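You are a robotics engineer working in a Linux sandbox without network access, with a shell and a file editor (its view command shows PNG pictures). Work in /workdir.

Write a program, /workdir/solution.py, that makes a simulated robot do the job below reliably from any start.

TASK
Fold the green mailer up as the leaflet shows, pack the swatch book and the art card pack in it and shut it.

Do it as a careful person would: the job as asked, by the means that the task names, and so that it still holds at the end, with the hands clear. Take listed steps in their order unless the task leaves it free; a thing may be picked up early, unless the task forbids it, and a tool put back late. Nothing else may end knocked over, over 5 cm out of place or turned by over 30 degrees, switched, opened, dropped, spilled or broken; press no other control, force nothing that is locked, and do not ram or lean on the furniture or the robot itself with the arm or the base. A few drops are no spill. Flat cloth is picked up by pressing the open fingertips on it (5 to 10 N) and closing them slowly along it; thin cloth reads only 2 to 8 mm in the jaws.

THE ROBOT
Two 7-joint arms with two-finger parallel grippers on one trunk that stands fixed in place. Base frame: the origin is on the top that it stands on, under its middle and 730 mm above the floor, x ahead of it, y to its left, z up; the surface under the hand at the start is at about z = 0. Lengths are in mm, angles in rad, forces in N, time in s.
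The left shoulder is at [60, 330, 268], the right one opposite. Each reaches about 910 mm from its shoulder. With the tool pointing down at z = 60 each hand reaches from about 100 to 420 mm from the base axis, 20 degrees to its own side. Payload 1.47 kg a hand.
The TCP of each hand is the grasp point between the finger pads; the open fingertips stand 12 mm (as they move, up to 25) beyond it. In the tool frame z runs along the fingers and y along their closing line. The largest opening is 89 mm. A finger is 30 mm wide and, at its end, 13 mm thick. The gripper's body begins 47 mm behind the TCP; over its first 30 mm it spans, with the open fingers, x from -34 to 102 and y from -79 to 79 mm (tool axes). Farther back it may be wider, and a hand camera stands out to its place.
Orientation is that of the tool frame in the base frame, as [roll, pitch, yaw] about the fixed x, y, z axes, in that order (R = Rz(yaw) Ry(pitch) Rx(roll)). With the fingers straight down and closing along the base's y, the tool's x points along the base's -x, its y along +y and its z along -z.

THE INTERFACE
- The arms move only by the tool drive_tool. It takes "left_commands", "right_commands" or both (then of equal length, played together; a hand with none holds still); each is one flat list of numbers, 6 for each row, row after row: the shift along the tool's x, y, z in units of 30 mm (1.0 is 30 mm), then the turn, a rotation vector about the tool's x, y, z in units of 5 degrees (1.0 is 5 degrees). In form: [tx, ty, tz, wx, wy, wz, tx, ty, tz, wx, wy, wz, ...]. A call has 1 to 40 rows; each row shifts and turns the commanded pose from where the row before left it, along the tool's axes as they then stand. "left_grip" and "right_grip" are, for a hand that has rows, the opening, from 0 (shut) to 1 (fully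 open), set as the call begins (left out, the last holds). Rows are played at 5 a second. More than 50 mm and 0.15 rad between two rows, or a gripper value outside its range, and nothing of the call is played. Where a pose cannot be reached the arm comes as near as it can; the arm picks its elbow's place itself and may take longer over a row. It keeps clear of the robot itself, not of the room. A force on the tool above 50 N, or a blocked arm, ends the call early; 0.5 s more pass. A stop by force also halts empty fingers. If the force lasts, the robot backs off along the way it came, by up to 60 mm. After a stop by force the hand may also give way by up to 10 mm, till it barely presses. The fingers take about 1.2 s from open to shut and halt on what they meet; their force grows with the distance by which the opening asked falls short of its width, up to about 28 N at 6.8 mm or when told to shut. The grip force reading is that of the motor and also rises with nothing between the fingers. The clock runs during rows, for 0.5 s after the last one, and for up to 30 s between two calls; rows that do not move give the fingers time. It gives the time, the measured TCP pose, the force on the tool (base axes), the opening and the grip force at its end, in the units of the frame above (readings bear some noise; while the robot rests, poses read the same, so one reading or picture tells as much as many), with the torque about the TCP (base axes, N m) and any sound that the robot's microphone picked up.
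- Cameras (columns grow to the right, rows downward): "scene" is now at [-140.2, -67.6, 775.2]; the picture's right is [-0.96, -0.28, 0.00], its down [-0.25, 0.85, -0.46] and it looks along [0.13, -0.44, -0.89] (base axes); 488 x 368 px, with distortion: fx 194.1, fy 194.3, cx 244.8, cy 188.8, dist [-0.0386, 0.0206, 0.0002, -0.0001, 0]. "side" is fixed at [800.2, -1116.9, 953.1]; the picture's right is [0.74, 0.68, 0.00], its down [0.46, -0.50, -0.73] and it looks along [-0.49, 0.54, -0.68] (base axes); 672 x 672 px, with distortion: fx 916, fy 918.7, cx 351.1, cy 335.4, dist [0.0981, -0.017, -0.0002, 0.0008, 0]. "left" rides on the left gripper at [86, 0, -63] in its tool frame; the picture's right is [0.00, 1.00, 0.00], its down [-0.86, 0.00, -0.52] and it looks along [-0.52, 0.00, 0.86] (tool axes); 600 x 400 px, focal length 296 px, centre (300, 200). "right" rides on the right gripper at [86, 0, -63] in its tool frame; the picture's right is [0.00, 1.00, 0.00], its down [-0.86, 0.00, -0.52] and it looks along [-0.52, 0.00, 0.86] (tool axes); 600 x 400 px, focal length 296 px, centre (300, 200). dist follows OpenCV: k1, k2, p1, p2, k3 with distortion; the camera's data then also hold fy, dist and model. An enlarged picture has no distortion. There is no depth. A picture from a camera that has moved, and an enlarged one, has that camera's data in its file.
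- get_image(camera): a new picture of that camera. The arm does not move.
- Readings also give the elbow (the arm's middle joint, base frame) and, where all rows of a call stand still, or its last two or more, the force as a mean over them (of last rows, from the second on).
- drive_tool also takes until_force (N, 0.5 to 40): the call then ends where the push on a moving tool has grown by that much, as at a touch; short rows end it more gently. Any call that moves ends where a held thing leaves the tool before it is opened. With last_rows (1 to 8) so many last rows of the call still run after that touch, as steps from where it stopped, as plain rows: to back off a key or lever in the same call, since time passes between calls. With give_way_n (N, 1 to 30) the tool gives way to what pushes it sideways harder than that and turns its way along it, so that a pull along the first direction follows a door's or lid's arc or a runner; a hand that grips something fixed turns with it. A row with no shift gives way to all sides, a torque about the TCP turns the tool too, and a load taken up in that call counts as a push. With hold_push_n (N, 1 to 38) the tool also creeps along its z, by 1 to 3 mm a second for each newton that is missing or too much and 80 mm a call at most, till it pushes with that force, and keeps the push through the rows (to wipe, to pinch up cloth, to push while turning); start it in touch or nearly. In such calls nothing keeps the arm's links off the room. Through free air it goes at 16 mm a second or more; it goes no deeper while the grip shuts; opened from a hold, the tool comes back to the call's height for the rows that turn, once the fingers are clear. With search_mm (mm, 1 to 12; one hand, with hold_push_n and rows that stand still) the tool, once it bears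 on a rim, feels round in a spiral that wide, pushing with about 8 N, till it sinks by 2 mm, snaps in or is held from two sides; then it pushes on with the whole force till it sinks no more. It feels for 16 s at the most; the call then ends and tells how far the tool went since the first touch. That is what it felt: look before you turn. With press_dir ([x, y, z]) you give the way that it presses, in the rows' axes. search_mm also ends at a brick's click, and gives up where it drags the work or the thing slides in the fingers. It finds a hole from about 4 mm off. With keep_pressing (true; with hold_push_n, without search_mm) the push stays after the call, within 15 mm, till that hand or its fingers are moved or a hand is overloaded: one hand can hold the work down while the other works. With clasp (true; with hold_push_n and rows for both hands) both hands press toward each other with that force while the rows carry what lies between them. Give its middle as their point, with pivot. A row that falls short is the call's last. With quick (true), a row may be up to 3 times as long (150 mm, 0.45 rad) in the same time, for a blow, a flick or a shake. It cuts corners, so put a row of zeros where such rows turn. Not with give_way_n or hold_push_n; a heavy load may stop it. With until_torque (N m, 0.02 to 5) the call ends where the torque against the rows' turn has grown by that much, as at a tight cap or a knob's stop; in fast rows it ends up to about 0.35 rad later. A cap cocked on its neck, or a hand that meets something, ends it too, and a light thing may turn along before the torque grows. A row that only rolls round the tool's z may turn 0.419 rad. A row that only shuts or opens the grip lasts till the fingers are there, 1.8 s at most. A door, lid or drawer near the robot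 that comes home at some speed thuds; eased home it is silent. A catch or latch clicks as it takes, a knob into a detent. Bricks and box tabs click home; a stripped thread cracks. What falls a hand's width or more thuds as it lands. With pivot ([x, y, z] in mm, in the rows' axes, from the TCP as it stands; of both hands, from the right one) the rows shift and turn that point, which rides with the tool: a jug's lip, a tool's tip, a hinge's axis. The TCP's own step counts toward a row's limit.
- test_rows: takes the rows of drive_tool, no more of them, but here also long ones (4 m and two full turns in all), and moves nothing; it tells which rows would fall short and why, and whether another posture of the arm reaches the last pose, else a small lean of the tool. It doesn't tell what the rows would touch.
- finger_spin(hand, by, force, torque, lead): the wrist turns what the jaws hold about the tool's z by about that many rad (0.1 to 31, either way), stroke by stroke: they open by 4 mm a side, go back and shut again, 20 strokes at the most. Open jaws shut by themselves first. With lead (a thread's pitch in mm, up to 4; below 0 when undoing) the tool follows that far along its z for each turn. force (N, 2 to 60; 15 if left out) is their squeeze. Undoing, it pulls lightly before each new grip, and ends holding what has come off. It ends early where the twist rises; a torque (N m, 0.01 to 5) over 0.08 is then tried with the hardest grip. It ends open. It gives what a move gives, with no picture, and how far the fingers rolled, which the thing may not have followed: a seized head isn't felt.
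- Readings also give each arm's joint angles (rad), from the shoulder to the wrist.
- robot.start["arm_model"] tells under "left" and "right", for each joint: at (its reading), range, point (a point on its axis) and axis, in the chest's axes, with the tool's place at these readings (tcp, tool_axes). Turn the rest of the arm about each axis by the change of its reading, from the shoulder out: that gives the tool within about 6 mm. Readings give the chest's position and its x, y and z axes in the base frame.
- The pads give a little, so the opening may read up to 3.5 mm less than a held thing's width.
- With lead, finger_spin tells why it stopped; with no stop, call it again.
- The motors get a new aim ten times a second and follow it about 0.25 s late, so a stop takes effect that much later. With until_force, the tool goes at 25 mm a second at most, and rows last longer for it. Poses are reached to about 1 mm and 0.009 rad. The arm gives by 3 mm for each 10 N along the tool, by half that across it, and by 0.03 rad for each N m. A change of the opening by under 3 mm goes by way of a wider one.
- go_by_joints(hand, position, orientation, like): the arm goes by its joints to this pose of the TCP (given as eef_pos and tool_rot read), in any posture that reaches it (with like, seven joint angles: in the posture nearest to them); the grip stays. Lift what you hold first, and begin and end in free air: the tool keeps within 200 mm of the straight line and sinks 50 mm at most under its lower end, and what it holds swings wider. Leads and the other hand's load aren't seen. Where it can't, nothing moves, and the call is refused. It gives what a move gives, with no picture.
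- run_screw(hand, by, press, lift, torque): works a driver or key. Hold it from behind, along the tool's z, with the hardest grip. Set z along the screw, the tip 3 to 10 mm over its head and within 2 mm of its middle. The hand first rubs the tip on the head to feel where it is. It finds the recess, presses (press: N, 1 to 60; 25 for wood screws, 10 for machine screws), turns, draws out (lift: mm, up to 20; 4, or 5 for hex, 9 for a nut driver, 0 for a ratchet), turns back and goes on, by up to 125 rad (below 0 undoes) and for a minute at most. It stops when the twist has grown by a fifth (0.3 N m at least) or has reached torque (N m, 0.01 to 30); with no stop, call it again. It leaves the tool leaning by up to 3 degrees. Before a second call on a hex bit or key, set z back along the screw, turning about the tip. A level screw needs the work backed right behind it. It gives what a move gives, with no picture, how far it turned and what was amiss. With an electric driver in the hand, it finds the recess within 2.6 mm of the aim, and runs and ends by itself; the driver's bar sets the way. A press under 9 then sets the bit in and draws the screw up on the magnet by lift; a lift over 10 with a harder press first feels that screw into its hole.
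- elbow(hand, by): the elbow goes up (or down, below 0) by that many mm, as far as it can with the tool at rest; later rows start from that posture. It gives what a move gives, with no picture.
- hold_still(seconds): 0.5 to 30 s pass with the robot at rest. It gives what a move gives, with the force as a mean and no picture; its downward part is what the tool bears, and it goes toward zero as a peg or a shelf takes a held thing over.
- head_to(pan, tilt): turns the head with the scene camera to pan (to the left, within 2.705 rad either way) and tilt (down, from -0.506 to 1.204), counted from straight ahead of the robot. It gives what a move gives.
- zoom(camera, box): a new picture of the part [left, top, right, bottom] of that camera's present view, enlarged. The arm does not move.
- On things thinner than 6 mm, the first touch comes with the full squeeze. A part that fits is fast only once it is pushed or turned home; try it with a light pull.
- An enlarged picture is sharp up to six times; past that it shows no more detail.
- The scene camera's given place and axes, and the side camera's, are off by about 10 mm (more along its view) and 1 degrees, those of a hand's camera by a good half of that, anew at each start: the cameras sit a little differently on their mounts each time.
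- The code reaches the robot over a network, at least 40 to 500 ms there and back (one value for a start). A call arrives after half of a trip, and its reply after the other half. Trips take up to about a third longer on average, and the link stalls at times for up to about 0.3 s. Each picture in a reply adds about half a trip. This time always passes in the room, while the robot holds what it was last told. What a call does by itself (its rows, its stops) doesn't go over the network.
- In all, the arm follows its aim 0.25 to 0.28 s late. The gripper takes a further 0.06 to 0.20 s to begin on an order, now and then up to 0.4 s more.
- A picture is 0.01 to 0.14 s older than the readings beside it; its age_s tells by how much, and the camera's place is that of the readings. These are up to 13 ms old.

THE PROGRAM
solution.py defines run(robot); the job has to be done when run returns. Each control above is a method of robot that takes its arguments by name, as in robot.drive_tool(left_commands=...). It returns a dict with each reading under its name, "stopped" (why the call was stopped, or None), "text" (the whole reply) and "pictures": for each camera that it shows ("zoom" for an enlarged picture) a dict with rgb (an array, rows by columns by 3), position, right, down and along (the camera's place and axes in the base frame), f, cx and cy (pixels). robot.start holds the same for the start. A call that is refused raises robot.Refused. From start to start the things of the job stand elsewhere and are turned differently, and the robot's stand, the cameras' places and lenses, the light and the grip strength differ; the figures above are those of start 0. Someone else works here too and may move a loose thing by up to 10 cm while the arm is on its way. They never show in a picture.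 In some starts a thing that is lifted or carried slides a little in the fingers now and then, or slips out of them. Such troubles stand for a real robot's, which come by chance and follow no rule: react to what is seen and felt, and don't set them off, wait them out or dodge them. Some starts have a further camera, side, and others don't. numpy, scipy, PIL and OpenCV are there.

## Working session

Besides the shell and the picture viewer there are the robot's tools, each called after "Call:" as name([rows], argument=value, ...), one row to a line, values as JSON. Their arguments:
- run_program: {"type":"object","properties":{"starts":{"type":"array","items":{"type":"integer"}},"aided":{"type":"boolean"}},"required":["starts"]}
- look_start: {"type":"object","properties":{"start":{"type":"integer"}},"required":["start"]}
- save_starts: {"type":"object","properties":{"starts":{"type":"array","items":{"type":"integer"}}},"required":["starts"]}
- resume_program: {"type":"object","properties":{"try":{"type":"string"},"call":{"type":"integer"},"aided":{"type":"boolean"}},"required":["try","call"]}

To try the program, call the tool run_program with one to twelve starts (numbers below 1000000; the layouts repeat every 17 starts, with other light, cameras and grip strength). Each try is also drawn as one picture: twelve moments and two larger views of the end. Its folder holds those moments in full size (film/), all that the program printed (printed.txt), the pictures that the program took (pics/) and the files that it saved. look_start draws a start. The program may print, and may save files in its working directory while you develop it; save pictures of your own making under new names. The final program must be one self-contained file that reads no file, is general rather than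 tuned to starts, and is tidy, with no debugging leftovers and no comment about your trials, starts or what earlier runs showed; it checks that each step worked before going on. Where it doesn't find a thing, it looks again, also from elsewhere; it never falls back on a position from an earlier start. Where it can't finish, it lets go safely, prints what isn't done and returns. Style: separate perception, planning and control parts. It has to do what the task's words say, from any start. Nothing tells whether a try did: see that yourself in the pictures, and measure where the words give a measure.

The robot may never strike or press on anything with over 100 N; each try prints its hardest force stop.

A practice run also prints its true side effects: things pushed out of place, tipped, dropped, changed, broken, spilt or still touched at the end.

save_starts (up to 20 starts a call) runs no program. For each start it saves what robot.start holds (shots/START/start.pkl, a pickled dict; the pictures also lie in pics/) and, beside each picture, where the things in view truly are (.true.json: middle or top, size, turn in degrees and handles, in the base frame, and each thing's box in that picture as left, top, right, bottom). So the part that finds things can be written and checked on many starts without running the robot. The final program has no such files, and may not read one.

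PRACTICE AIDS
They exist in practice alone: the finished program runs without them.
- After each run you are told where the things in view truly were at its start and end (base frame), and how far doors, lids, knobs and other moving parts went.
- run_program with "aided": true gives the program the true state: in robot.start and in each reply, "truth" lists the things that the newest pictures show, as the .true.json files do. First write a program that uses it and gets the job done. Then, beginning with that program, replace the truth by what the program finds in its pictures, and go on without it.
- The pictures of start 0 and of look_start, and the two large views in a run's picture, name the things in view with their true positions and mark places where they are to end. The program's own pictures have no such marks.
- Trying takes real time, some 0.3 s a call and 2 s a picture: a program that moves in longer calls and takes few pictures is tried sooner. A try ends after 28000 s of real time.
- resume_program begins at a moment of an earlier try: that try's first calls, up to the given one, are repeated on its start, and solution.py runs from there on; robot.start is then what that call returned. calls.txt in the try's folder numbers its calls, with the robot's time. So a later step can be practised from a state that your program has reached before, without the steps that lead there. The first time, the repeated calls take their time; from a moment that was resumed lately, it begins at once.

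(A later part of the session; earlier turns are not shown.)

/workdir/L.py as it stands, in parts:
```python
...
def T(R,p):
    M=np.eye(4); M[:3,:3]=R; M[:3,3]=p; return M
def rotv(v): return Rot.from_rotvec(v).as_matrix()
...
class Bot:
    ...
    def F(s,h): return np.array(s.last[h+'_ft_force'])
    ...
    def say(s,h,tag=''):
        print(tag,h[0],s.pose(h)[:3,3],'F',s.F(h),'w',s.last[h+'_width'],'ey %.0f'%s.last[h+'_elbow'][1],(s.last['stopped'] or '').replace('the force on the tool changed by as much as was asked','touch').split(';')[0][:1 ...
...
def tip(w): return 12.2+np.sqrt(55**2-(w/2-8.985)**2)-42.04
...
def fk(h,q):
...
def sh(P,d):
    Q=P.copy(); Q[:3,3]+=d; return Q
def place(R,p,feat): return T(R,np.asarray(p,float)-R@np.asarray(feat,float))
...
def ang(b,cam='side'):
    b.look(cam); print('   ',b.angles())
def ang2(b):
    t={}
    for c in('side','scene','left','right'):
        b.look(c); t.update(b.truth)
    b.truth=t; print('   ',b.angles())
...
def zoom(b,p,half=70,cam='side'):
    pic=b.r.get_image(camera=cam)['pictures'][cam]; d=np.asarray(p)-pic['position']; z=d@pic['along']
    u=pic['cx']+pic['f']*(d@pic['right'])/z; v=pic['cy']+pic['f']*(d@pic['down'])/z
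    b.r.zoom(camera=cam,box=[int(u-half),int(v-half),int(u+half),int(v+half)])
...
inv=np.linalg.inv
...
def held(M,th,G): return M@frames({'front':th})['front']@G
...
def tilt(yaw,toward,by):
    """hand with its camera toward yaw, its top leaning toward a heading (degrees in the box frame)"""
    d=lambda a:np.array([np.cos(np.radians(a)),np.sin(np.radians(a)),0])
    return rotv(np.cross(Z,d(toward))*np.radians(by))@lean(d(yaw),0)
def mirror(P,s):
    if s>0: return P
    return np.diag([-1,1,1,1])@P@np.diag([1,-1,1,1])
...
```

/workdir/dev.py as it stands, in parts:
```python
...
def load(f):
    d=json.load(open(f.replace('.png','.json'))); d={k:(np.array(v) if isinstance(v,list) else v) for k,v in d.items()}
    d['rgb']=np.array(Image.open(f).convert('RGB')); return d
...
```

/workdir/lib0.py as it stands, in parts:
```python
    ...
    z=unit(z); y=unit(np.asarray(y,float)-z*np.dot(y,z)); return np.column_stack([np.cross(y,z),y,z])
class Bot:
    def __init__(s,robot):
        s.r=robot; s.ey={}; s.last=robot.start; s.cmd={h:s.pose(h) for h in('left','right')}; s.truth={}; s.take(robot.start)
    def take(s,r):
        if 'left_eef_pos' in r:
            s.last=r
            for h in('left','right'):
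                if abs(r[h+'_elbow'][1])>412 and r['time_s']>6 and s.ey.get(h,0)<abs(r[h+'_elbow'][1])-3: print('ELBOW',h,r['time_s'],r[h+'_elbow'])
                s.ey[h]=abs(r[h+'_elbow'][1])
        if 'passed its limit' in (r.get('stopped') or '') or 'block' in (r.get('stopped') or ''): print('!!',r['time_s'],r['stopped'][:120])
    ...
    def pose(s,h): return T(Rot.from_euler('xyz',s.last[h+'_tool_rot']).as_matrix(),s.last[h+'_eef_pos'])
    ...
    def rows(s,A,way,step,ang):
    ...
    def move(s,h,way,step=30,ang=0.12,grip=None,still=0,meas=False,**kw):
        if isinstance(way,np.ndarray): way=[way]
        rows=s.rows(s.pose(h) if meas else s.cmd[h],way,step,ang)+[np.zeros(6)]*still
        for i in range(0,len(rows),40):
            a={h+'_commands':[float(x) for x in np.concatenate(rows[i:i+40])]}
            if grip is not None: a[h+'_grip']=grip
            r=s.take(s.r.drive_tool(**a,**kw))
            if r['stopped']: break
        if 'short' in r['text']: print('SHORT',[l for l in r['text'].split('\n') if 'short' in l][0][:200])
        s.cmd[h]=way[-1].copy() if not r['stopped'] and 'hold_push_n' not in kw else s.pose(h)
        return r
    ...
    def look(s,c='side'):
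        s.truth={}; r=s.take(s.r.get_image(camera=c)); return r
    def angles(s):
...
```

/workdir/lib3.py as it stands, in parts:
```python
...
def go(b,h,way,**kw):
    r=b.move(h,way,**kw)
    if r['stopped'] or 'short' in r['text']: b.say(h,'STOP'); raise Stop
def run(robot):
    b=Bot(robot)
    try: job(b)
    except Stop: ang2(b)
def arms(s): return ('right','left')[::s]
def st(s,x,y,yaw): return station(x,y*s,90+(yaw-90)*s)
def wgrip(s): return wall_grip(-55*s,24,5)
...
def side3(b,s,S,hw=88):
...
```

```bash
cd /workdir && head -24 runs/042_start6/printed.txt | cut -c1-110
```

```text
    front=69 back=69 ?bear+,fear+,wing+,outer+ M=[287.0, -112.0, 2.0] 89.0 tilt 0
hold r [ 297.4 -304.    26.8] F [-2.3 -1.  24.1] w 0.0 ey -330 
155 l [ 263.3 -121.5   55.9] F [-12.8  15.   29.2] w 0.1 ey 198 
    front=69 back=148 bear+=-23 bear-=-23 ?tuck,fear+,top+,inner+ M=[288.0, -112.0, 2.0] 89.0 tilt 0
158 l [ 265.7 -121.7   52. ] F [-10.2  14.4  30.2] w 0.1 ey 200 
    front=69 back=152 bear+=-37 bear-=-37 ?tuck,fear+,top+,inner+ M=[288.0, -112.0, 2.0] 89.0 tilt 0
    front=69 back=86 bear+=-19 bear-=-19 ?fear+,outer+,top+,inner+ M=[288.0, -112.0, 2.0] 89.0 tilt 0
    front=69 back=85 bear-=-19 ?bear+,outer+,top+,inner+ M=[287.0, -112.0, 2.0] 88.0 tilt 0
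grip r [ 350.4 -172.4   48.7] F [ 0.2  0.2 -0.7] w 2.9 ey -304 
    front=104 back=81 bear+=-19 bear-=-19 ?tuck,wing+,top+,inner+ M=[222.0, -23.0, 2.0] 65.0 tilt 0
ELBOW left 215.4 [-49.1, 481.4, 498.9]
ELBOW left 217.8 [119.5, 607.6, 361.8]
bear l [242.5 123.3  43.7] F [-0.4  0.1 -0.9] w 0.1 ey 576 
    front=104 back=89 bear+=30 wing+=-2 bear-=-14 ?lid,tuck,wing-,inner- M=[223.0, -24.0, 2.0] 65.0 tilt 0
bear l [238.6  44.9  51.6] F [0.5 1.9 0.9] w 0.1 ey 449 
    front=104 back=78 bear+=143 bear-=-14 ?tuck,inner+,wing-,inner- M=[222.0, -24.0, 2.0] 65.0 tilt 0
ELBOW left 227.0 [252.9, 522.2, 395.9]
    front=104 back=74 bear+=75 bear-=-14 ?lid,tuck,wing-,inner- M=[222.0, -24.0, 2.0] 65.0 tilt 0
fear l [275.5  26.3  55.5] F [-1.5  0.7  0. ] w 0.1 ey 408 
    front=80 back=75 bear+=75 fear+=144 bear-=-14 ?lid,tuck,wing-,inner- M=[222.0, -25.0, 2.0] 65.0 tilt 0
ELBOW left 237.5 [241.4, 476.4, 452.3]
    front=80 back=75 bear+=75 fear+=76 bear-=-14 ?lid,tuck,wing-,inner- M=[222.0, -25.0, 2.0] 65.0 tilt 0
ELBOW left 242.1 [90.7, 623.5, 231.4]
    front=87 back=75 fear+=76 bear-=-14 outer-=3 top-=2 inner-=2 ?lid,tuck,bear+,wing+ M=[222.0, -26.0, 17.0] 
```

```bash
cd /workdir
sed -n 115,152p runs/040_start6/calls.txt | cut -d' ' -f1,4 | sed 's/drive_tool/d/;s/get_image/I/' | tr '\n' ';'
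python3 - <<'E'
s=open('lib0.py').read()
s=s.replace("            r=s.take(s.r.drive_tool(**a,**kw))\n","            q0=s.last[h+'_joint angles']; P0=s.pose(h); r=s.take(s.r.drive_tool(**a,**kw)); LOG.append((h,q0,P0,rows[i:i+40],r[h+'_joint angles'],r['stopped']))\n")
s=s.replace("class Bot:","LOG=[]\nclass Bot:")
open('lib0.py','w').write(s)
s=open('lib3.py').read()
s=s.replace("    except Stop: ang2(b)\n","    except Stop: ang2(b)\n    import pickle; pickle.dump(LOG,open('log.pkl','wb'))\n")
s=s.replace("    if r['stopped'] or 'short' in r['text']: b.say","    if r['stopped'] and 'left the tool' in r['stopped']: print('left tool'); return go(b,h,way if isinstance(way,np.ndarray) else way[-1],**kw)\n    if r['stopped'] or 'short' in r['text']: b.say")
s+='''def nudge(b,s,S):
    A,B=arms(s); w=lambda x,y,z:S@mirror(place(tilt(0,0,8),[x,y,z],[0,0,24.4]),s)
    go(b,A,held(S,75,wgrip(s)))
    go(b,B,[w(165,20,115),w(165,115,115),w(122,115,112)]); go(b,B,w(122,52,112),step=10); ang(b)
    go(b,B,[w(122,90,112),w(170,90,115)],step=8); ang(b)
'''
open('lib3.py','w').write(s)
E
cat > exp.py <<'E'
def job(b):
    S=st(1,222,-25,65)
    nudge(b,1,S); go(b,'right',held(S,88,wgrip(1)))
    side3(b,1,S)
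E
sh mk
```

```text
115 go_by_joints;116 I;117 I;118 I;119 I;120 go_by_joints;121 d;122 d;123 d;124 d;125 d;126 I;127 d;128 I;129 go_by_joints;130 d;131 d;132 d;133 I;134 d;135 I;136 d;137 I;138 d;139 d;140 d;141 I;142 d;143 I;144 d;145 d;146 I;147 d;148 d;149 I;150 d;151 I;152 d;
```

Call:
resume_program(try="040_start6", call=143, aided=true)

```text
start 6: the program ran to its end; ended at 294 s after 41 calls; force stops 0; side effects: mailer front is still touched; picture: runs/043_start6/film.png
truly, at the start (base frame, mm): green mailer middle [265.0, -9.0, 2.0], turned 92.0 degrees; swatch book middle [246.0, -392.0, 9.0], turned 88.0 degrees; green mailer inside top [261.0, -9.0, 3.0], turned 92.0 degrees; art card pack middle [262.0, 266.0, 9.0], turned 38.0 degrees; green mailer right front ear middle [344.0, 104.0, 2.0], turned to -0.0 degrees (shut 90.0, open 0.0); green mailer front wall middle [349.0, -5.0, 2.0], turned to -0.0 degrees (shut 90.0, open 0.0); green mailer right outer wall middle [260.0, 110.0, 2.0], turned to -0.0 degrees (shut 90.0, open 0.0); green mailer right wall top middle [259.0, 144.0, 2.0], turned to 0.0 degrees (shut 90.0, open 0.0); green mailer right inner wall middle [257.0, 177.0, 2.0], turned to 0.0 degrees (shut 90.0, open 0.0); green mailer left front ear middle [353.0, -114.0, 2.0], turned to -0.0 degrees (shut 90.0, open 0.0); green mailer left inner wall middle [273.0, -195.0, 2.0], turned to 0.0 degrees (shut 90.0, open 0.0); green mailer right back ear middle [178.0, 96.0, 2.0], turned to 0.0 degrees (shut 90.0, open 0.0); green mailer left wall top middle [272.0, -161.0, 2.0], turned to 0.0 degrees (shut 90.0, open 0.0); green mailer back wall middle [181.0, -12.0, 2.0], turned to -0.0 degrees (shut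 90.0, open 0.0); green mailer left outer wall middle [271.0, -128.0, 2.0], turned to -0.0 degrees (shut 90.0, open 0.0); green mailer left back ear middle [187.0, -121.0, 2.0], turned to 0.0 degrees (shut 90.0, open 0.0)
truly, at the end (base frame, mm): green mailer middle [222.0, -26.0, 2.0], turned 65.0 degrees; swatch book middle [246.0, -392.0, 9.0], turned 88.0 degrees; green mailer inside top [218.0, -24.0, 3.0], turned 65.0 degrees; art card pack middle [262.0, 266.0, 9.0], turned 38.0 degrees; green mailer left front ear middle [226.0, -148.0, 31.0], turned to -1.0 degrees (shut 90.0, open 0.0); green mailer front wall middle [272.0, -49.0, 32.0], turned to 88.1 degrees (shut 90.0, open 0.0); green mailer right inner wall middle [264.0, 65.0, 68.0], turned to 69.2 degrees (shut 90.0, open 0.0); green mailer right wall top middle [276.0, 89.0, 52.0], turned to 36.6 degrees (shut 90.0, open 0.0); green mailer left outer wall middle [172.0, -134.0, 2.0], turned to 0.6 degrees (shut 90.0, open 0.0); green mailer right front ear middle [287.0, 40.0, 31.0], turned to 84.9 degrees (shut 90.0, open 0.0); green mailer right lid wing middle [199.0, 95.0, 114.0], turned to 1.4 degrees (shut 90.0, open 0.0); green mailer right outer wall middle [268.0, 72.0, 25.0], turned to 50.5 degrees (shut 90.0, open 0.0); green mailer right back ear middle [228.0, 71.0, 34.0], turned to 78.5 degrees (shut 90.0, open 0.0); green mailer left wall top middle [157.0, -164.0, 2.0], turned to 1.2 degrees (shut 90.0, open 0.0); green mailer back wall middle [168.0, -1.0, 32.0], turned to 80.1 degrees (shut 90.0, open 0.0); green mailer lid middle [156.0, 5.0, 113.0], turned to 0.5 degrees (shut 90.0, open 0.0)
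truly, parts that move: green mailer right front ear turns from 90 (shut) to 0 (open) degrees: -0 at the start, -1.4 to 143.2 on the way, 84.9 at the end; green mailer front wall turns from 90 (shut) to 0 (open) degrees: -0 at the start, -0 to 103.8 on the way, 88.1 at the end; green mailer right outer wall turns from 90 (shut) to 0 (open) degrees: -0 at the start, -0 to 90.4 on the way, 50.5 at the end; green mailer right wall top turns from 90 (shut) to 0 (open) degrees: 0 at the start, 0 to 68.7 on the way, 36.6 at the end; green mailer right inner wall turns from 90 (shut) to 0 (open) degrees: 0 at the start, 0 to 121.1 on the way, 69.2 at the end; green mailer left front ear turns from 90 (shut) to 0 (open) degrees: -0 at the start, -1.1 to -0 on the way, -1 at the end; green mailer left inner wall turns from 90 (shut) to 0 (open) degrees: 0 at the start, 0 to 1.5 on the way, 1.5 at the end; green mailer right back ear turns from 90 (shut) to 0 (open) degrees: 0 at the start, -16.2 to 143 on the way, 78.5 at the end
    front=76 back=93 lid=4 bear+=75 fear+=77 wing+=6 bear-=-13 ?outer+,top+,inner+,inner- M=[222.0, -26.0, 3.0] 65.0 tilt 1
    front=75 back=87 lid=2 bear+=75 fear+=77 wing+=2 bear-=-13 ?tuck,outer+,top+,inner+ M=[221.0, -26.0, 2.0] 65.0 tilt 0
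    front=87 back=83 fear+=77 bear-=-13 outer-=3 top-=2 ?tuck,bear+,wing+,outer+ M=[221.0, -27.0, 16.0] 65.0 tilt 6
    front=88 back=83 bear+=75 fear+=77 outer+=10 top+=5 inner+=5 bear-=-13 ?lid,tuck,wing+,inner- M=[221.0, -27.0, 2.0] 65.0 tilt 0
up l [268.3  66.3 125.3] F [1.3 1.1 0.9] w 0.1 ey 185 
    front=88 back=78 bear+=85 fear+=88 outer+=73 top+=29 inner+=9 ?tuck,bear-,wing-,inner- M=[221.0, -27.0, 2.0] 65.0 tilt 0
    front=88 back=77 bear+=86 fear+=88 outer+=76 top+=22 inner+=5 bear-=-13 ?lid,tuck,wing-,inner- M=[221.0, -27.0, 2.0] 65.0 tilt 0
(72, 104) l [273.5  64.2 124.5] F [-0.1  0.   0.3] w 59.5 ey 180 
    front=88 back=77 bear+=90 fear+=90 outer+=90 top+=26 inner+=7 bear-=-13 ?lid,tuck,wing-,inner- M=[221.0, -27.0, 2.0] 65.0 tilt 0
(53, 89) l [265.3  48.1 108.6] F [1.1 0.6 1.9] w 59.5 ey 178 
    front=88 back=78 bear+=92 fear+=90 outer+=90 top+=43 inner+=20 ?tuck,bear-,wing-,inner- M=[221.0, -27.0, 2.0] 65.0 tilt 0
(44, 67) l [261.5  38.8  87.3] F [ 0.9 -0.1  2.6] w 60.5 ey 169 
    front=88 back=78 bear+=95 fear+=90 outer+=90 top+=64 inner+=28 ?tuck,bear-,wing-,inner- M=[221.0, -27.0, 2.0] 65.0 tilt 0
(46, 44) l [261.1  38.4  64.1] F [0.6 0.4 1.5] w 56.2 ey 158 
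    front=88 back=78 bear+=93 fear+=89 outer+=89 top+=69 inner+=58 ?tuck,bear-,wing-,inner- M=[221.0, -27.0, 2.0] 65.0 tilt 0
(56, 28) l [263.4  40.9  51.4] F [ 0.3 -1.   2.4] w 42.4 ey 156 
    front=88 back=79 bear+=89 fear+=89 outer+=88 top+=66 inner+=83 ?tuck,bear-,wing-,inner- M=[222.0, -26.0, 2.0] 65.0 tilt 0
(68, 20) l [265.   43.9  45.5] F [ 0.8 -2.2  2.9] w 27.0 ey 152 
    front=88 back=79 bear+=89 fear+=89 outer+=89 top+=62 inner+=102 bear-=-13 ?lid,tuck,wing-,inner- M=[222.0, -26.0, 2.0] 65.0 tilt 0
left tool
(77, 17) l [266.6  47.3  41.9] F [ 0.1 -1.8 -0.5] w 14.9 ey 148 
    front=88 back=80 bear+=90 fear+=90 outer+=90 top+=56 inner+=120 bear-=-13 ?lid,tuck,wing-,inner- M=[222.0, -25.0, 2.0] 65.0 tilt 0
(80, 17) l [267.2  47.6  41.2] F [ 0.1 -1.3  0. ] w 9.3 ey 149 
    front=88 back=80 bear+=90 fear+=90 outer+=90 top+=58 inner+=121 bear-=-13 ?lid,tuck,wing-,inner- M=[223.0, -25.0, 2.0] 65.0 tilt 0
    front=88 back=80 bear+=78 fear+=85 outer+=50 top+=37 inner+=69 ?tuck,bear-,wing-,inner- M=[222.0, -26.0, 2.0] 65.0 tilt 0
```

```bash
cd /workdir && head -9 runs/043_start6/printed.txt | cut -c1-110; ls runs/043_start6
```

```text
    front=76 back=93 lid=4 bear+=75 fear+=77 wing+=6 bear-=-13 ?outer+,top+,inner+,inner- M=[222.0, -26.0, 3.0
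    front=75 back=87 lid=2 bear+=75 fear+=77 wing+=2 bear-=-13 ?tuck,outer+,top+,inner+ M=[221.0, -26.0, 2.0] 
    front=87 back=83 fear+=77 bear-=-13 outer-=3 top-=2 ?tuck,bear+,wing+,outer+ M=[221.0, -27.0, 16.0] 65.0 t
    front=88 back=83 bear+=75 fear+=77 outer+=10 top+=5 inner+=5 bear-=-13 ?lid,tuck,wing+,inner- M=[221.0, -2
up l [268.3  66.3 125.3] F [1.3 1.1 0.9] w 0.1 ey 185 
    front=88 back=78 bear+=85 fear+=88 outer+=73 top+=29 inner+=9 ?tuck,bear-,wing-,inner- M=[221.0, -27.0, 2.
    front=88 back=77 bear+=86 fear+=88 outer+=76 top+=22 inner+=5 bear-=-13 ?lid,tuck,wing-,inner- M=[221.0, -
(72, 104) l [273.5  64.2 124.5] F [-0.1  0.   0.3] w 59.5 ey 180 
    front=88 back=77 bear+=90 fear+=90 outer+=90 top+=26 inner+=7 bear-=-13 ?lid,tuck,wing-,inner- M=[221.0, -
calls.txt
film
film.png
log.pkl
pics
printed.txt
solution.py
```

```bash
cd /workdir; cat > exp.py <<'E'
def job(b):
    S=st(1,222,-25,65); B='left'
    at=lambda x,z,o,ln=25,y=20: S@place(tilt(-90,-90,ln),[x+o/2,y,z],[0,0,tip(o)])
    go(b,B,at(68,26,27),step=6); ang(b)
    go(b,B,at(77,22,16),grip=16/89,step=6,still=3); b.say(B); ang(b)
    for z in(18,15,12,9,6):
        go(b,B,at(77,z,16),step=2); b.say(B,z); ang(b)
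        if b.F(B)[2]>25: break
    zoom(b,(S@[85,-20,50,1])[:3],45)
    P=at(79,z,12); go(b,B,P,grip=11/89,step=2,still=3); b.say(B); ang(b)
    go(b,B,P,grip=0,step=2,still=3); b.say(B); ang(b)
    go(b,B,P,grip=30/89,still=3); ang(b); go(b,B,sh(P,-P[:3,2]*90)); ang2(b)
E
sh mk
```

```text
(no output)
```

Call:
resume_program(try="043_start6", call=173, aided=true)

```text
start 6: the program ran to its end; ended at 306 s after 27 calls; force stops 0; side effects: mailer front is still touched; picture: runs/044_start6/film.png
truly, at the start (base frame, mm): green mailer middle [265.0, -9.0, 2.0], turned 92.0 degrees; swatch book middle [246.0, -392.0, 9.0], turned 88.0 degrees; green mailer inside top [261.0, -9.0, 3.0], turned 92.0 degrees; art card pack middle [262.0, 266.0, 9.0], turned 38.0 degrees; green mailer right front ear middle [344.0, 104.0, 2.0], turned to -0.0 degrees (shut 90.0, open 0.0); green mailer front wall middle [349.0, -5.0, 2.0], turned to -0.0 degrees (shut 90.0, open 0.0); green mailer right outer wall middle [260.0, 110.0, 2.0], turned to -0.0 degrees (shut 90.0, open 0.0); green mailer right wall top middle [259.0, 144.0, 2.0], turned to 0.0 degrees (shut 90.0, open 0.0); green mailer right inner wall middle [257.0, 177.0, 2.0], turned to 0.0 degrees (shut 90.0, open 0.0); green mailer left front ear middle [353.0, -114.0, 2.0], turned to -0.0 degrees (shut 90.0, open 0.0); green mailer left inner wall middle [273.0, -195.0, 2.0], turned to 0.0 degrees (shut 90.0, open 0.0); green mailer right back ear middle [178.0, 96.0, 2.0], turned to 0.0 degrees (shut 90.0, open 0.0); green mailer left wall top middle [272.0, -161.0, 2.0], turned to 0.0 degrees (shut 90.0, open 0.0); green mailer back wall middle [181.0, -12.0, 2.0], turned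 to -0.0 degrees (shut 90.0, open 0.0); green mailer left outer wall middle [271.0, -128.0, 2.0], turned to -0.0 degrees (shut 90.0, open 0.0); green mailer left back ear middle [187.0, -121.0, 2.0], turned to 0.0 degrees (shut 90.0, open 0.0)
truly, at the end (base frame, mm): green mailer middle [222.0, -26.0, 2.0], turned 65.0 degrees; swatch book middle [246.0, -392.0, 9.0], turned 88.0 degrees; green mailer inside top [218.0, -24.0, 3.0], turned 65.0 degrees; art card pack middle [262.0, 266.0, 9.0], turned 38.0 degrees; green mailer right inner wall middle [264.0, 64.0, 66.0], turned to 69.7 degrees (shut 90.0, open 0.0); green mailer left front ear middle [225.0, -148.0, 31.0], turned to -1.0 degrees (shut 90.0, open 0.0); green mailer front wall middle [272.0, -49.0, 32.0], turned to 88.0 degrees (shut 90.0, open 0.0); green mailer right wall top middle [276.0, 90.0, 52.0], turned to 38.9 degrees (shut 90.0, open 0.0); green mailer right front ear middle [287.0, 40.0, 31.0], turned to 84.7 degrees (shut 90.0, open 0.0); green mailer right outer wall middle [268.0, 72.0, 25.0], turned to 50.1 degrees (shut 90.0, open 0.0); green mailer left outer wall middle [171.0, -133.0, 2.0], turned to 0.5 degrees (shut 90.0, open 0.0); green mailer right lid wing middle [200.0, 94.0, 114.0], turned to 1.4 degrees (shut 90.0, open 0.0); green mailer right back ear middle [228.0, 70.0, 34.0], turned to 79.4 degrees (shut 90.0, open 0.0); green mailer left wall top middle [157.0, -164.0, 2.0], turned to 1.2 degrees (shut 90.0, open 0.0); green mailer back wall middle [169.0, -1.0, 32.0], turned to 81.5 degrees (shut 90.0, open 0.0); green mailer lid middle [158.0, 5.0, 114.0], turned to -0.1 degrees (shut 90.0, open 0.0)
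truly, parts that move: green mailer right front ear turns from 90 (shut) to 0 (open) degrees: -0 at the start, -0 to 90 on the way, 84.7 at the end; green mailer front wall turns from 90 (shut) to 0 (open) degrees: -0 at the start, -0 to 88.3 on the way, 88 at the end; green mailer right outer wall turns from 90 (shut) to 0 (open) degrees: -0 at the start, -0 to 90.4 on the way, 50.1 at the end; green mailer right wall top turns from 90 (shut) to 0 (open) degrees: 0 at the start, 0 to 69.7 on the way, 38.9 at the end; green mailer right inner wall turns from 90 (shut) to 0 (open) degrees: 0 at the start, 0 to 118.9 on the way, 69.7 at the end; green mailer left front ear turns from 90 (shut) to 0 (open) degrees: -0 at the start, -1 to -0 on the way, -1 at the end; green mailer left inner wall turns from 90 (shut) to 0 (open) degrees: 0 at the start, 0 to 1.4 on the way, 1.4 at the end; green mailer right back ear turns from 90 (shut) to 0 (open) degrees: 0 at the start, 0 to 94.8 on the way, 79.4 at the end
    front=88 back=79 bear+=89 fear+=89 outer+=90 top+=57 inner+=109 ?tuck,bear-,wing-,inner- M=[221.0, -25.0, 2.0] 65.0 tilt 0
 l [249.5  55.8  44.7] F [-1.8 -3.7  4.2] w 16.5 ey 135 
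    front=88 back=80 bear+=90 fear+=90 outer+=90 top+=60 inner+=115 ?tuck,bear-,wing-,inner- M=[223.0, -24.0, 2.0] 64.0 tilt 0
18 l [249.9  57.1  40.1] F [-0.1 -1.7  0.7] w 16.3 ey 131 
    front=88 back=80 bear+=90 fear+=90 outer+=90 top+=58 inner+=118 ?tuck,bear-,wing-,inner- M=[222.0, -25.0, 2.0] 64.0 tilt 0
15 l [249.6  56.5  36.8] F [-0.3 -1.4  1.1] w 15.8 ey 127 
    front=88 back=80 bear+=90 fear+=90 outer+=90 top+=58 inner+=119 ?tuck,bear-,wing-,inner- M=[222.0, -25.0, 2.0] 64.0 tilt 0
12 l [248.8  56.6  35. ] F [-0.3 -2.3  3.5] w 16.7 ey 127 
    front=88 back=80 bear+=90 fear+=90 outer+=90 top+=58 inner+=119 ?tuck,bear-,wing-,inner- M=[222.0, -25.0, 2.0] 65.0 tilt 0
9 l [249.5  56.3  33.7] F [-4.9  0.7  9.4] w 16.0 ey 129 
    front=88 back=81 bear+=90 fear+=90 outer+=90 top+=59 inner+=117 bear-=-13 ?lid,tuck,wing-,inner- M=[222.0, -25.0, 2.0] 64.0 tilt 0
6 l [249.9  56.   32.7] F [-3.  -0.1 14.1] w 16.0 ey 128 
    front=88 back=81 bear+=90 fear+=90 outer+=90 top+=64 inner+=112 bear-=-13 ?lid,tuck,wing-,inner- M=[222.0, -25.0, 2.0] 64.0 tilt 0
 l [250.1  55.8  32.4] F [-3.3 -0.5 14.7] w 11.4 ey 128 
    front=88 back=82 bear+=90 fear+=90 outer+=90 top+=68 inner+=111 bear-=-13 ?lid,tuck,wing-,inner- M=[222.0, -25.0, 2.0] 64.0 tilt 0
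 l [250.1  55.7  32.2] F [-4.5 -1.4 13.3] w 9.3 ey 129 
    front=88 back=82 bear+=90 fear+=90 outer+=90 top+=70 inner+=110 bear-=-13 ?lid,tuck,wing-,inner- M=[223.0, -26.0, 2.0] 65.0 tilt 0
    front=88 back=82 bear+=90 fear+=90 outer+=90 top+=67 inner+=103 bear-=-13 ?lid,tuck,wing-,inner- M=[222.0, -26.0, 2.0] 64.0 tilt 0
    front=88 back=82 bear+=79 fear+=85 outer+=50 top+=39 inner+=70 ?tuck,bear-,wing-,inner- M=[222.0, -26.0, 2.0] 65.0 tilt 0
```

```bash
cd /workdir && cat > exp.py <<'E'
def job(b):
    S=st(1,222,-25,65); B='left'
    at=lambda x,z,o,ln=35,y=26: S@place(tilt(-90,-90,ln),[x+o/2,y,z],[0,0,tip(o)])
    go(b,B,at(66,32,30),step=6,grip=30/89)
    go(b,B,at(77,26,16),grip=16/89,step=6,still=3); b.say(B); ang(b)
    for z in(21,18,15,12,9,6):
        go(b,B,at(77,z,16),step=2); b.say(B,z); ang(b)
        if b.F(B)[2]>25: break
    P=at(79,z,12); go(b,B,P,grip=11/89,step=2,still=3); b.say(B); ang(b)
    go(b,B,P,grip=0,step=2,still=3); b.say(B); ang(b)
    P=at(70,z+3,30); go(b,B,P,grip=30/89,still=3); ang(b); go(b,B,sh(P,-P[:3,2]*90)); ang2(b)
E
sh mk
```

```text
(no output)
```

Call:
resume_program(try="043_start6", call=173, aided=true)

```text
start 6: the program ran to its end; ended at 303 s after 22 calls; force stops 0; side effects: mailer front is still touched; picture: runs/045_start6/film.png
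truly, at the start (base frame, mm): green mailer middle [265.0, -9.0, 2.0], turned 92.0 degrees; swatch book middle [246.0, -392.0, 9.0], turned 88.0 degrees; green mailer inside top [261.0, -9.0, 3.0], turned 92.0 degrees; art card pack middle [262.0, 266.0, 9.0], turned 38.0 degrees; green mailer right front ear middle [344.0, 104.0, 2.0], turned to -0.0 degrees (shut 90.0, open 0.0); green mailer front wall middle [349.0, -5.0, 2.0], turned to -0.0 degrees (shut 90.0, open 0.0); green mailer right outer wall middle [260.0, 110.0, 2.0], turned to -0.0 degrees (shut 90.0, open 0.0); green mailer right wall top middle [259.0, 144.0, 2.0], turned to 0.0 degrees (shut 90.0, open 0.0); green mailer right inner wall middle [257.0, 177.0, 2.0], turned to 0.0 degrees (shut 90.0, open 0.0); green mailer left front ear middle [353.0, -114.0, 2.0], turned to -0.0 degrees (shut 90.0, open 0.0); green mailer left inner wall middle [273.0, -195.0, 2.0], turned to 0.0 degrees (shut 90.0, open 0.0); green mailer right back ear middle [178.0, 96.0, 2.0], turned to 0.0 degrees (shut 90.0, open 0.0); green mailer left wall top middle [272.0, -161.0, 2.0], turned to 0.0 degrees (shut 90.0, open 0.0); green mailer back wall middle [181.0, -12.0, 2.0], turned to -0.0 degrees (shut 90.0, open 0.0); green mailer left outer wall middle [271.0, -128.0, 2.0], turned to -0.0 degrees (shut 90.0, open 0.0); green mailer left back ear middle [187.0, -121.0, 2.0], turned to 0.0 degrees (shut 90.0, open 0.0)
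truly, at the end (base frame, mm): green mailer middle [222.0, -26.0, 2.0], turned 65.0 degrees; swatch book middle [246.0, -392.0, 9.0], turned 88.0 degrees; green mailer inside top [218.0, -24.0, 3.0], turned 65.0 degrees; art card pack middle [262.0, 266.0, 9.0], turned 38.0 degrees; green mailer left front ear middle [226.0, -148.0, 31.0], turned to -1.0 degrees (shut 90.0, open 0.0); green mailer right wall top middle [258.0, 51.0, 63.0], turned to 74.9 degrees (shut 90.0, open 0.0); green mailer front wall middle [271.0, -49.0, 32.0], turned to 88.1 degrees (shut 90.0, open 0.0); green mailer right front ear middle [286.0, 38.0, 31.0], turned to 89.5 degrees (shut 90.0, open 0.0); green mailer right inner wall middle [256.0, 48.0, 34.0], turned to 104.2 degrees (shut 90.0, open 0.0); green mailer right outer wall middle [259.0, 54.0, 32.0], turned to 89.7 degrees (shut 90.0, open 0.0); green mailer left outer wall middle [171.0, -133.0, 2.0], turned to 0.6 degrees (shut 90.0, open 0.0); green mailer right back ear middle [227.0, 66.0, 34.0], turned to 89.6 degrees (shut 90.0, open 0.0); green mailer right lid wing middle [202.0, 93.0, 114.0], turned to 1.4 degrees (shut 90.0, open 0.0); green mailer left wall top middle [157.0, -164.0, 2.0], turned to 1.2 degrees (shut 90.0, open 0.0); green mailer back wall middle [169.0, -1.0, 32.0], turned to 82.3 degrees (shut 90.0, open 0.0); green mailer left back ear middle [118.0, -96.0, 30.0], turned to -13.4 degrees (shut 90.0, open 0.0)
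truly, parts that move: green mailer right front ear turns from 90 (shut) to 0 (open) degrees: -0 at the start, -0 to 89.5 on the way, 89.5 at the end; green mailer front wall turns from 90 (shut) to 0 (open) degrees: -0 at the start, -0 to 88.5 on the way, 88.1 at the end; green mailer right outer wall turns from 90 (shut) to 0 (open) degrees: -0 at the start, -0 to 90 on the way, 89.7 at the end; green mailer right wall top turns from 90 (shut) to 0 (open) degrees: 0 at the start, 0 to 75.9 on the way, 74.9 at the end; green mailer right inner wall turns from 90 (shut) to 0 (open) degrees: 0 at the start, 0 to 116 on the way, 104.2 at the end; green mailer left front ear turns from 90 (shut) to 0 (open) degrees: -0 at the start, -1 to -0 on the way, -1 at the end; green mailer left inner wall turns from 90 (shut) to 0 (open) degrees: 0 at the start, 0 to 0 on the way, 0 at the end; green mailer right back ear turns from 90 (shut) to 0 (open) degrees: 0 at the start, 0 to 90.2 on the way, 89.6 at the end
 l [247.2  56.1  46.8] F [-0.6 -3.3  3.9] w 16.7 ey 113 
    front=88 back=80 bear+=90 fear+=90 outer+=90 top+=60 inner+=113 ?tuck,bear-,wing-,inner- M=[223.0, -24.0, 2.0] 65.0 tilt 0
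21 l [247.8  56.8  42.1] F [-2.9 -3.6  6. ] w 16.7 ey 109 
    front=88 back=80 bear+=90 fear+=90 outer+=90 top+=58 inner+=116 ?tuck,bear-,wing-,inner- M=[223.0, -25.0, 2.0] 64.0 tilt 0
18 l [247.9  56.7  41.1] F [-5.9 -1.4 14.2] w 16.5 ey 109 
    front=88 back=80 bear+=90 fear+=90 outer+=90 top+=60 inner+=115 ?tuck,bear-,wing-,inner- M=[223.0, -25.0, 2.0] 64.0 tilt 0
15 l [248.7  56.3  40.1] F [-6.2  0.2 19.5] w 16.5 ey 112 
    front=88 back=81 bear+=90 fear+=90 outer+=90 top+=63 inner+=112 ?tuck,bear-,wing-,inner- M=[223.0, -25.0, 2.0] 64.0 tilt 0
12 l [249.1  55.8  38.9] F [-7.2  1.7 25.5] w 16.5 ey 112 
    front=88 back=81 bear+=90 fear+=89 outer+=90 top+=71 inner+=104 ?tuck,bear-,wing-,inner- M=[223.0, -25.0, 2.0] 64.0 tilt 0
 l [249.2  54.9  38.8] F [-6.8 -0.5 21.5] w 14.0 ey 112 
    front=88 back=82 bear+=90 fear+=90 outer+=90 top+=70 inner+=105 ?tuck,bear-,wing-,inner- M=[223.0, -25.0, 2.0] 64.0 tilt 0
 l [250.   56.3  38.7] F [-4.6  0.2 22.4] w 9.8 ey 113 
    front=88 back=82 bear+=90 fear+=90 outer+=90 top+=70 inner+=110 ?tuck,bear-,wing-,inner- M=[224.0, -25.0, 2.0] 65.0 tilt 0
    front=88 back=82 bear+=90 fear+=90 outer+=90 top+=76 inner+=103 ?tuck,bear-,wing-,inner- M=[223.0, -25.0, 2.0] 64.0 tilt 0
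    front=88 back=82 bear+=90 fear+=90 outer+=90 top+=75 inner+=104 bear-=-13 ?lid,tuck,wing-,inner- M=[222.0, -26.0, 2.0] 65.0 tilt 0
```

```bash
cd /workdir
tail -1 runs/045_start6/calls.txt; cat > t4.py <<'E'
from L import *
import pickle,glob
logs=[]
for f in sorted(glob.glob('runs/*/log.pkl')): logs+=pickle.load(open(f,'rb'))
print(len(logs))
def sim(h,q,rows,W=np.ones(7),k=0,qr=None):
    q=np.array(q,float); P=fk(h,q)[0]
    for r in rows:
        P=P@T(rotv(np.radians(r[3:]*5)),r[:3]*30)
        for it in range(4):
            Xx,ax,pt=fk(h,q); e=np.r_[(P[:3,3]-Xx[:3,3])/1000,Rot.from_matrix(P[:3,:3]@Xx[:3,:3].T).as_rotvec()]
            J=np.vstack([np.cross(ax,Xx[:3,3]-pt).T/1000,ax.T]); Ji=(J*W).T@np.linalg.inv((J*W)@J.T+1e-7*np.eye(6)); q=q+Ji@e
    return q
np.set_printoptions(precision=2)
for h,q0,P0,rows,q1,st_ in logs[:30]:
    if st_: continue
    q=sim(h,q0,rows); Xx,ax,pt=fk(h,q1); J=np.vstack([np.cross(ax,Xx[:3,3]-pt).T/1000,ax.T]); n=np.linalg.svd(J)[2][-1]; n*=np.sign(n[0])
    print(h[0],len(rows),np.array(q1),'d %.3f'%(n@(q1-q)),n)
E
python3 t4.py
```

```text
195 303.1 s get_image
44
r 1 [ 0.41 -0.15  0.34  2.81  0.61  0.59  2.23] d -0.005 [ 0.68  0.03 -0.7   0.02 -0.17 -0.06  0.12]
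l 9 [ 3.03  1.51 -2.2   2.93  1.07  1.69  1.2 ] d -0.688 [ 0.43 -0.55 -0.16  0.06 -0.25 -0.59  0.28]
l 7 [ 2.72  1.38 -2.06  2.76  1.16  1.64  1.05] d -0.106 [ 0.36 -0.61 -0.09  0.05 -0.26 -0.61  0.23]
l 12 [ 2.78  1.45 -2.22  2.91  1.03  1.67  0.97] d -0.008 [ 0.44 -0.54 -0.18  0.06 -0.26 -0.57  0.3 ]
r 2 [ 0.43 -0.25  0.52  2.91  0.45  0.41  2.53] d -0.004 [ 0.58  0.07 -0.66  0.03 -0.38 -0.07  0.27]
l 17 [ 2.05 -0.1  -1.91  2.72  0.65  0.64 -0.87] d -0.034 [ 0.68  0.17 -0.64 -0.03  0.25  0.1  -0.18]
r 2 [ 0.56 -0.34  0.42  2.99  0.66  0.34  2.36] d 0.010 [ 0.51  0.05 -0.63  0.05 -0.47 -0.12  0.32]
l 4 [ 2.08  0.02 -1.76  2.75  0.89  0.66 -0.9 ] d -0.031 [ 0.7  -0.07 -0.71  0.01 -0.08 -0.05  0.06]
r 2 [ 0.42 -0.25  0.53  2.91  0.45  0.41  2.53] d 0.003 [ 0.57  0.07 -0.66  0.03 -0.39 -0.07  0.28]
l 16 [ 2.56  0.73 -1.81  2.44  0.77  1.29 -0.21] d 0.063 [ 0.26 -0.63 -0.09  0.07 -0.45 -0.42  0.38]
l 1 [ 2.53  0.72 -1.82  2.44  0.75  1.28 -0.23] d -0.001 [ 0.27 -0.62 -0.11  0.07 -0.46 -0.41  0.39]
l 4 [ 2.52  0.71 -1.84  2.47  0.74  1.26 -0.28] d -0.001 [ 0.29 -0.61 -0.14  0.07 -0.45 -0.41  0.39]
l 4 [ 2.53  0.72 -1.79  2.42  0.77  1.28 -0.21] d -0.002 [ 0.24 -0.63 -0.08  0.07 -0.46 -0.42  0.38]
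l 3 [ 2.51  0.72 -1.71  2.42  0.81  1.24 -0.18] d 0.002 [ 0.16 -0.64 -0.01  0.07 -0.47 -0.44  0.37]
l 3 [ 2.46  0.71 -1.61  2.42  0.86  1.19 -0.18] d 0.003 [ 0.07 -0.65  0.07  0.07 -0.48 -0.46  0.36]
l 7 [ 2.4   0.71 -1.51  2.42  0.9   1.14 -0.2 ] d -0.003 [ 0.03  0.64 -0.14 -0.07  0.48  0.47 -0.34]
l 6 [ 2.35  0.71 -1.46  2.43  0.92  1.11 -0.22] d -0.004 [ 0.08  0.63 -0.18 -0.07  0.47  0.47 -0.33]
l 5 [ 2.33  0.71 -1.44  2.44  0.94  1.09 -0.24] d -0.002 [ 0.1   0.63 -0.19 -0.07  0.47  0.47 -0.33]
l 4 [ 2.32  0.72 -1.43  2.44  0.93  1.09 -0.24] d 0.000 [ 0.11  0.62 -0.2  -0.07  0.47  0.47 -0.33]
l 4 [ 2.32  0.72 -1.42  2.44  0.93  1.08 -0.24] d -0.003 [ 0.12  0.62 -0.2  -0.07  0.48  0.47 -0.33]
l 4 [ 2.32  0.72 -1.43  2.44  0.93  1.08 -0.24] d 0.001 [ 0.11  0.62 -0.2  -0.07  0.48  0.47 -0.33]
l 3 [ 2.46  0.69 -1.71  2.34  0.75  1.28 -0.17] d -0.006 [ 0.17 -0.64  0.01  0.07 -0.48 -0.42  0.39]
l 4 [ 2.15  0.7  -1.33  2.32  0.83  1.31 -0.21] d -0.010 [ 0.21  0.61 -0.31 -0.06  0.44  0.43 -0.34]
l 4 [ 2.13  0.7  -1.32  2.32  0.83  1.31 -0.22] d -0.000 [ 0.22  0.6  -0.32 -0.06  0.44  0.43 -0.34]
l 2 [ 2.13  0.73 -1.31  2.32  0.85  1.31 -0.23] d 0.019 [ 0.22  0.6  -0.32 -0.06  0.43  0.43 -0.33]
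l 2 [ 2.12  0.73 -1.3   2.32  0.85  1.3  -0.23] d -0.003 [ 0.23  0.6  -0.32 -0.06  0.43  0.43 -0.33]
l 2 [ 2.12  0.73 -1.29  2.32  0.86  1.29 -0.23] d -0.001 [ 0.23  0.6  -0.33 -0.06  0.43  0.43 -0.32]
l 2 [ 2.13  0.73 -1.3   2.33  0.86  1.28 -0.24] d -0.001 [ 0.23  0.6  -0.32 -0.06  0.44  0.44 -0.32]
l 2 [ 2.13  0.73 -1.3   2.34  0.87  1.27 -0.24] d -0.003 [ 0.23  0.6  -0.32 -0.06  0.44  0.44 -0.32]
```

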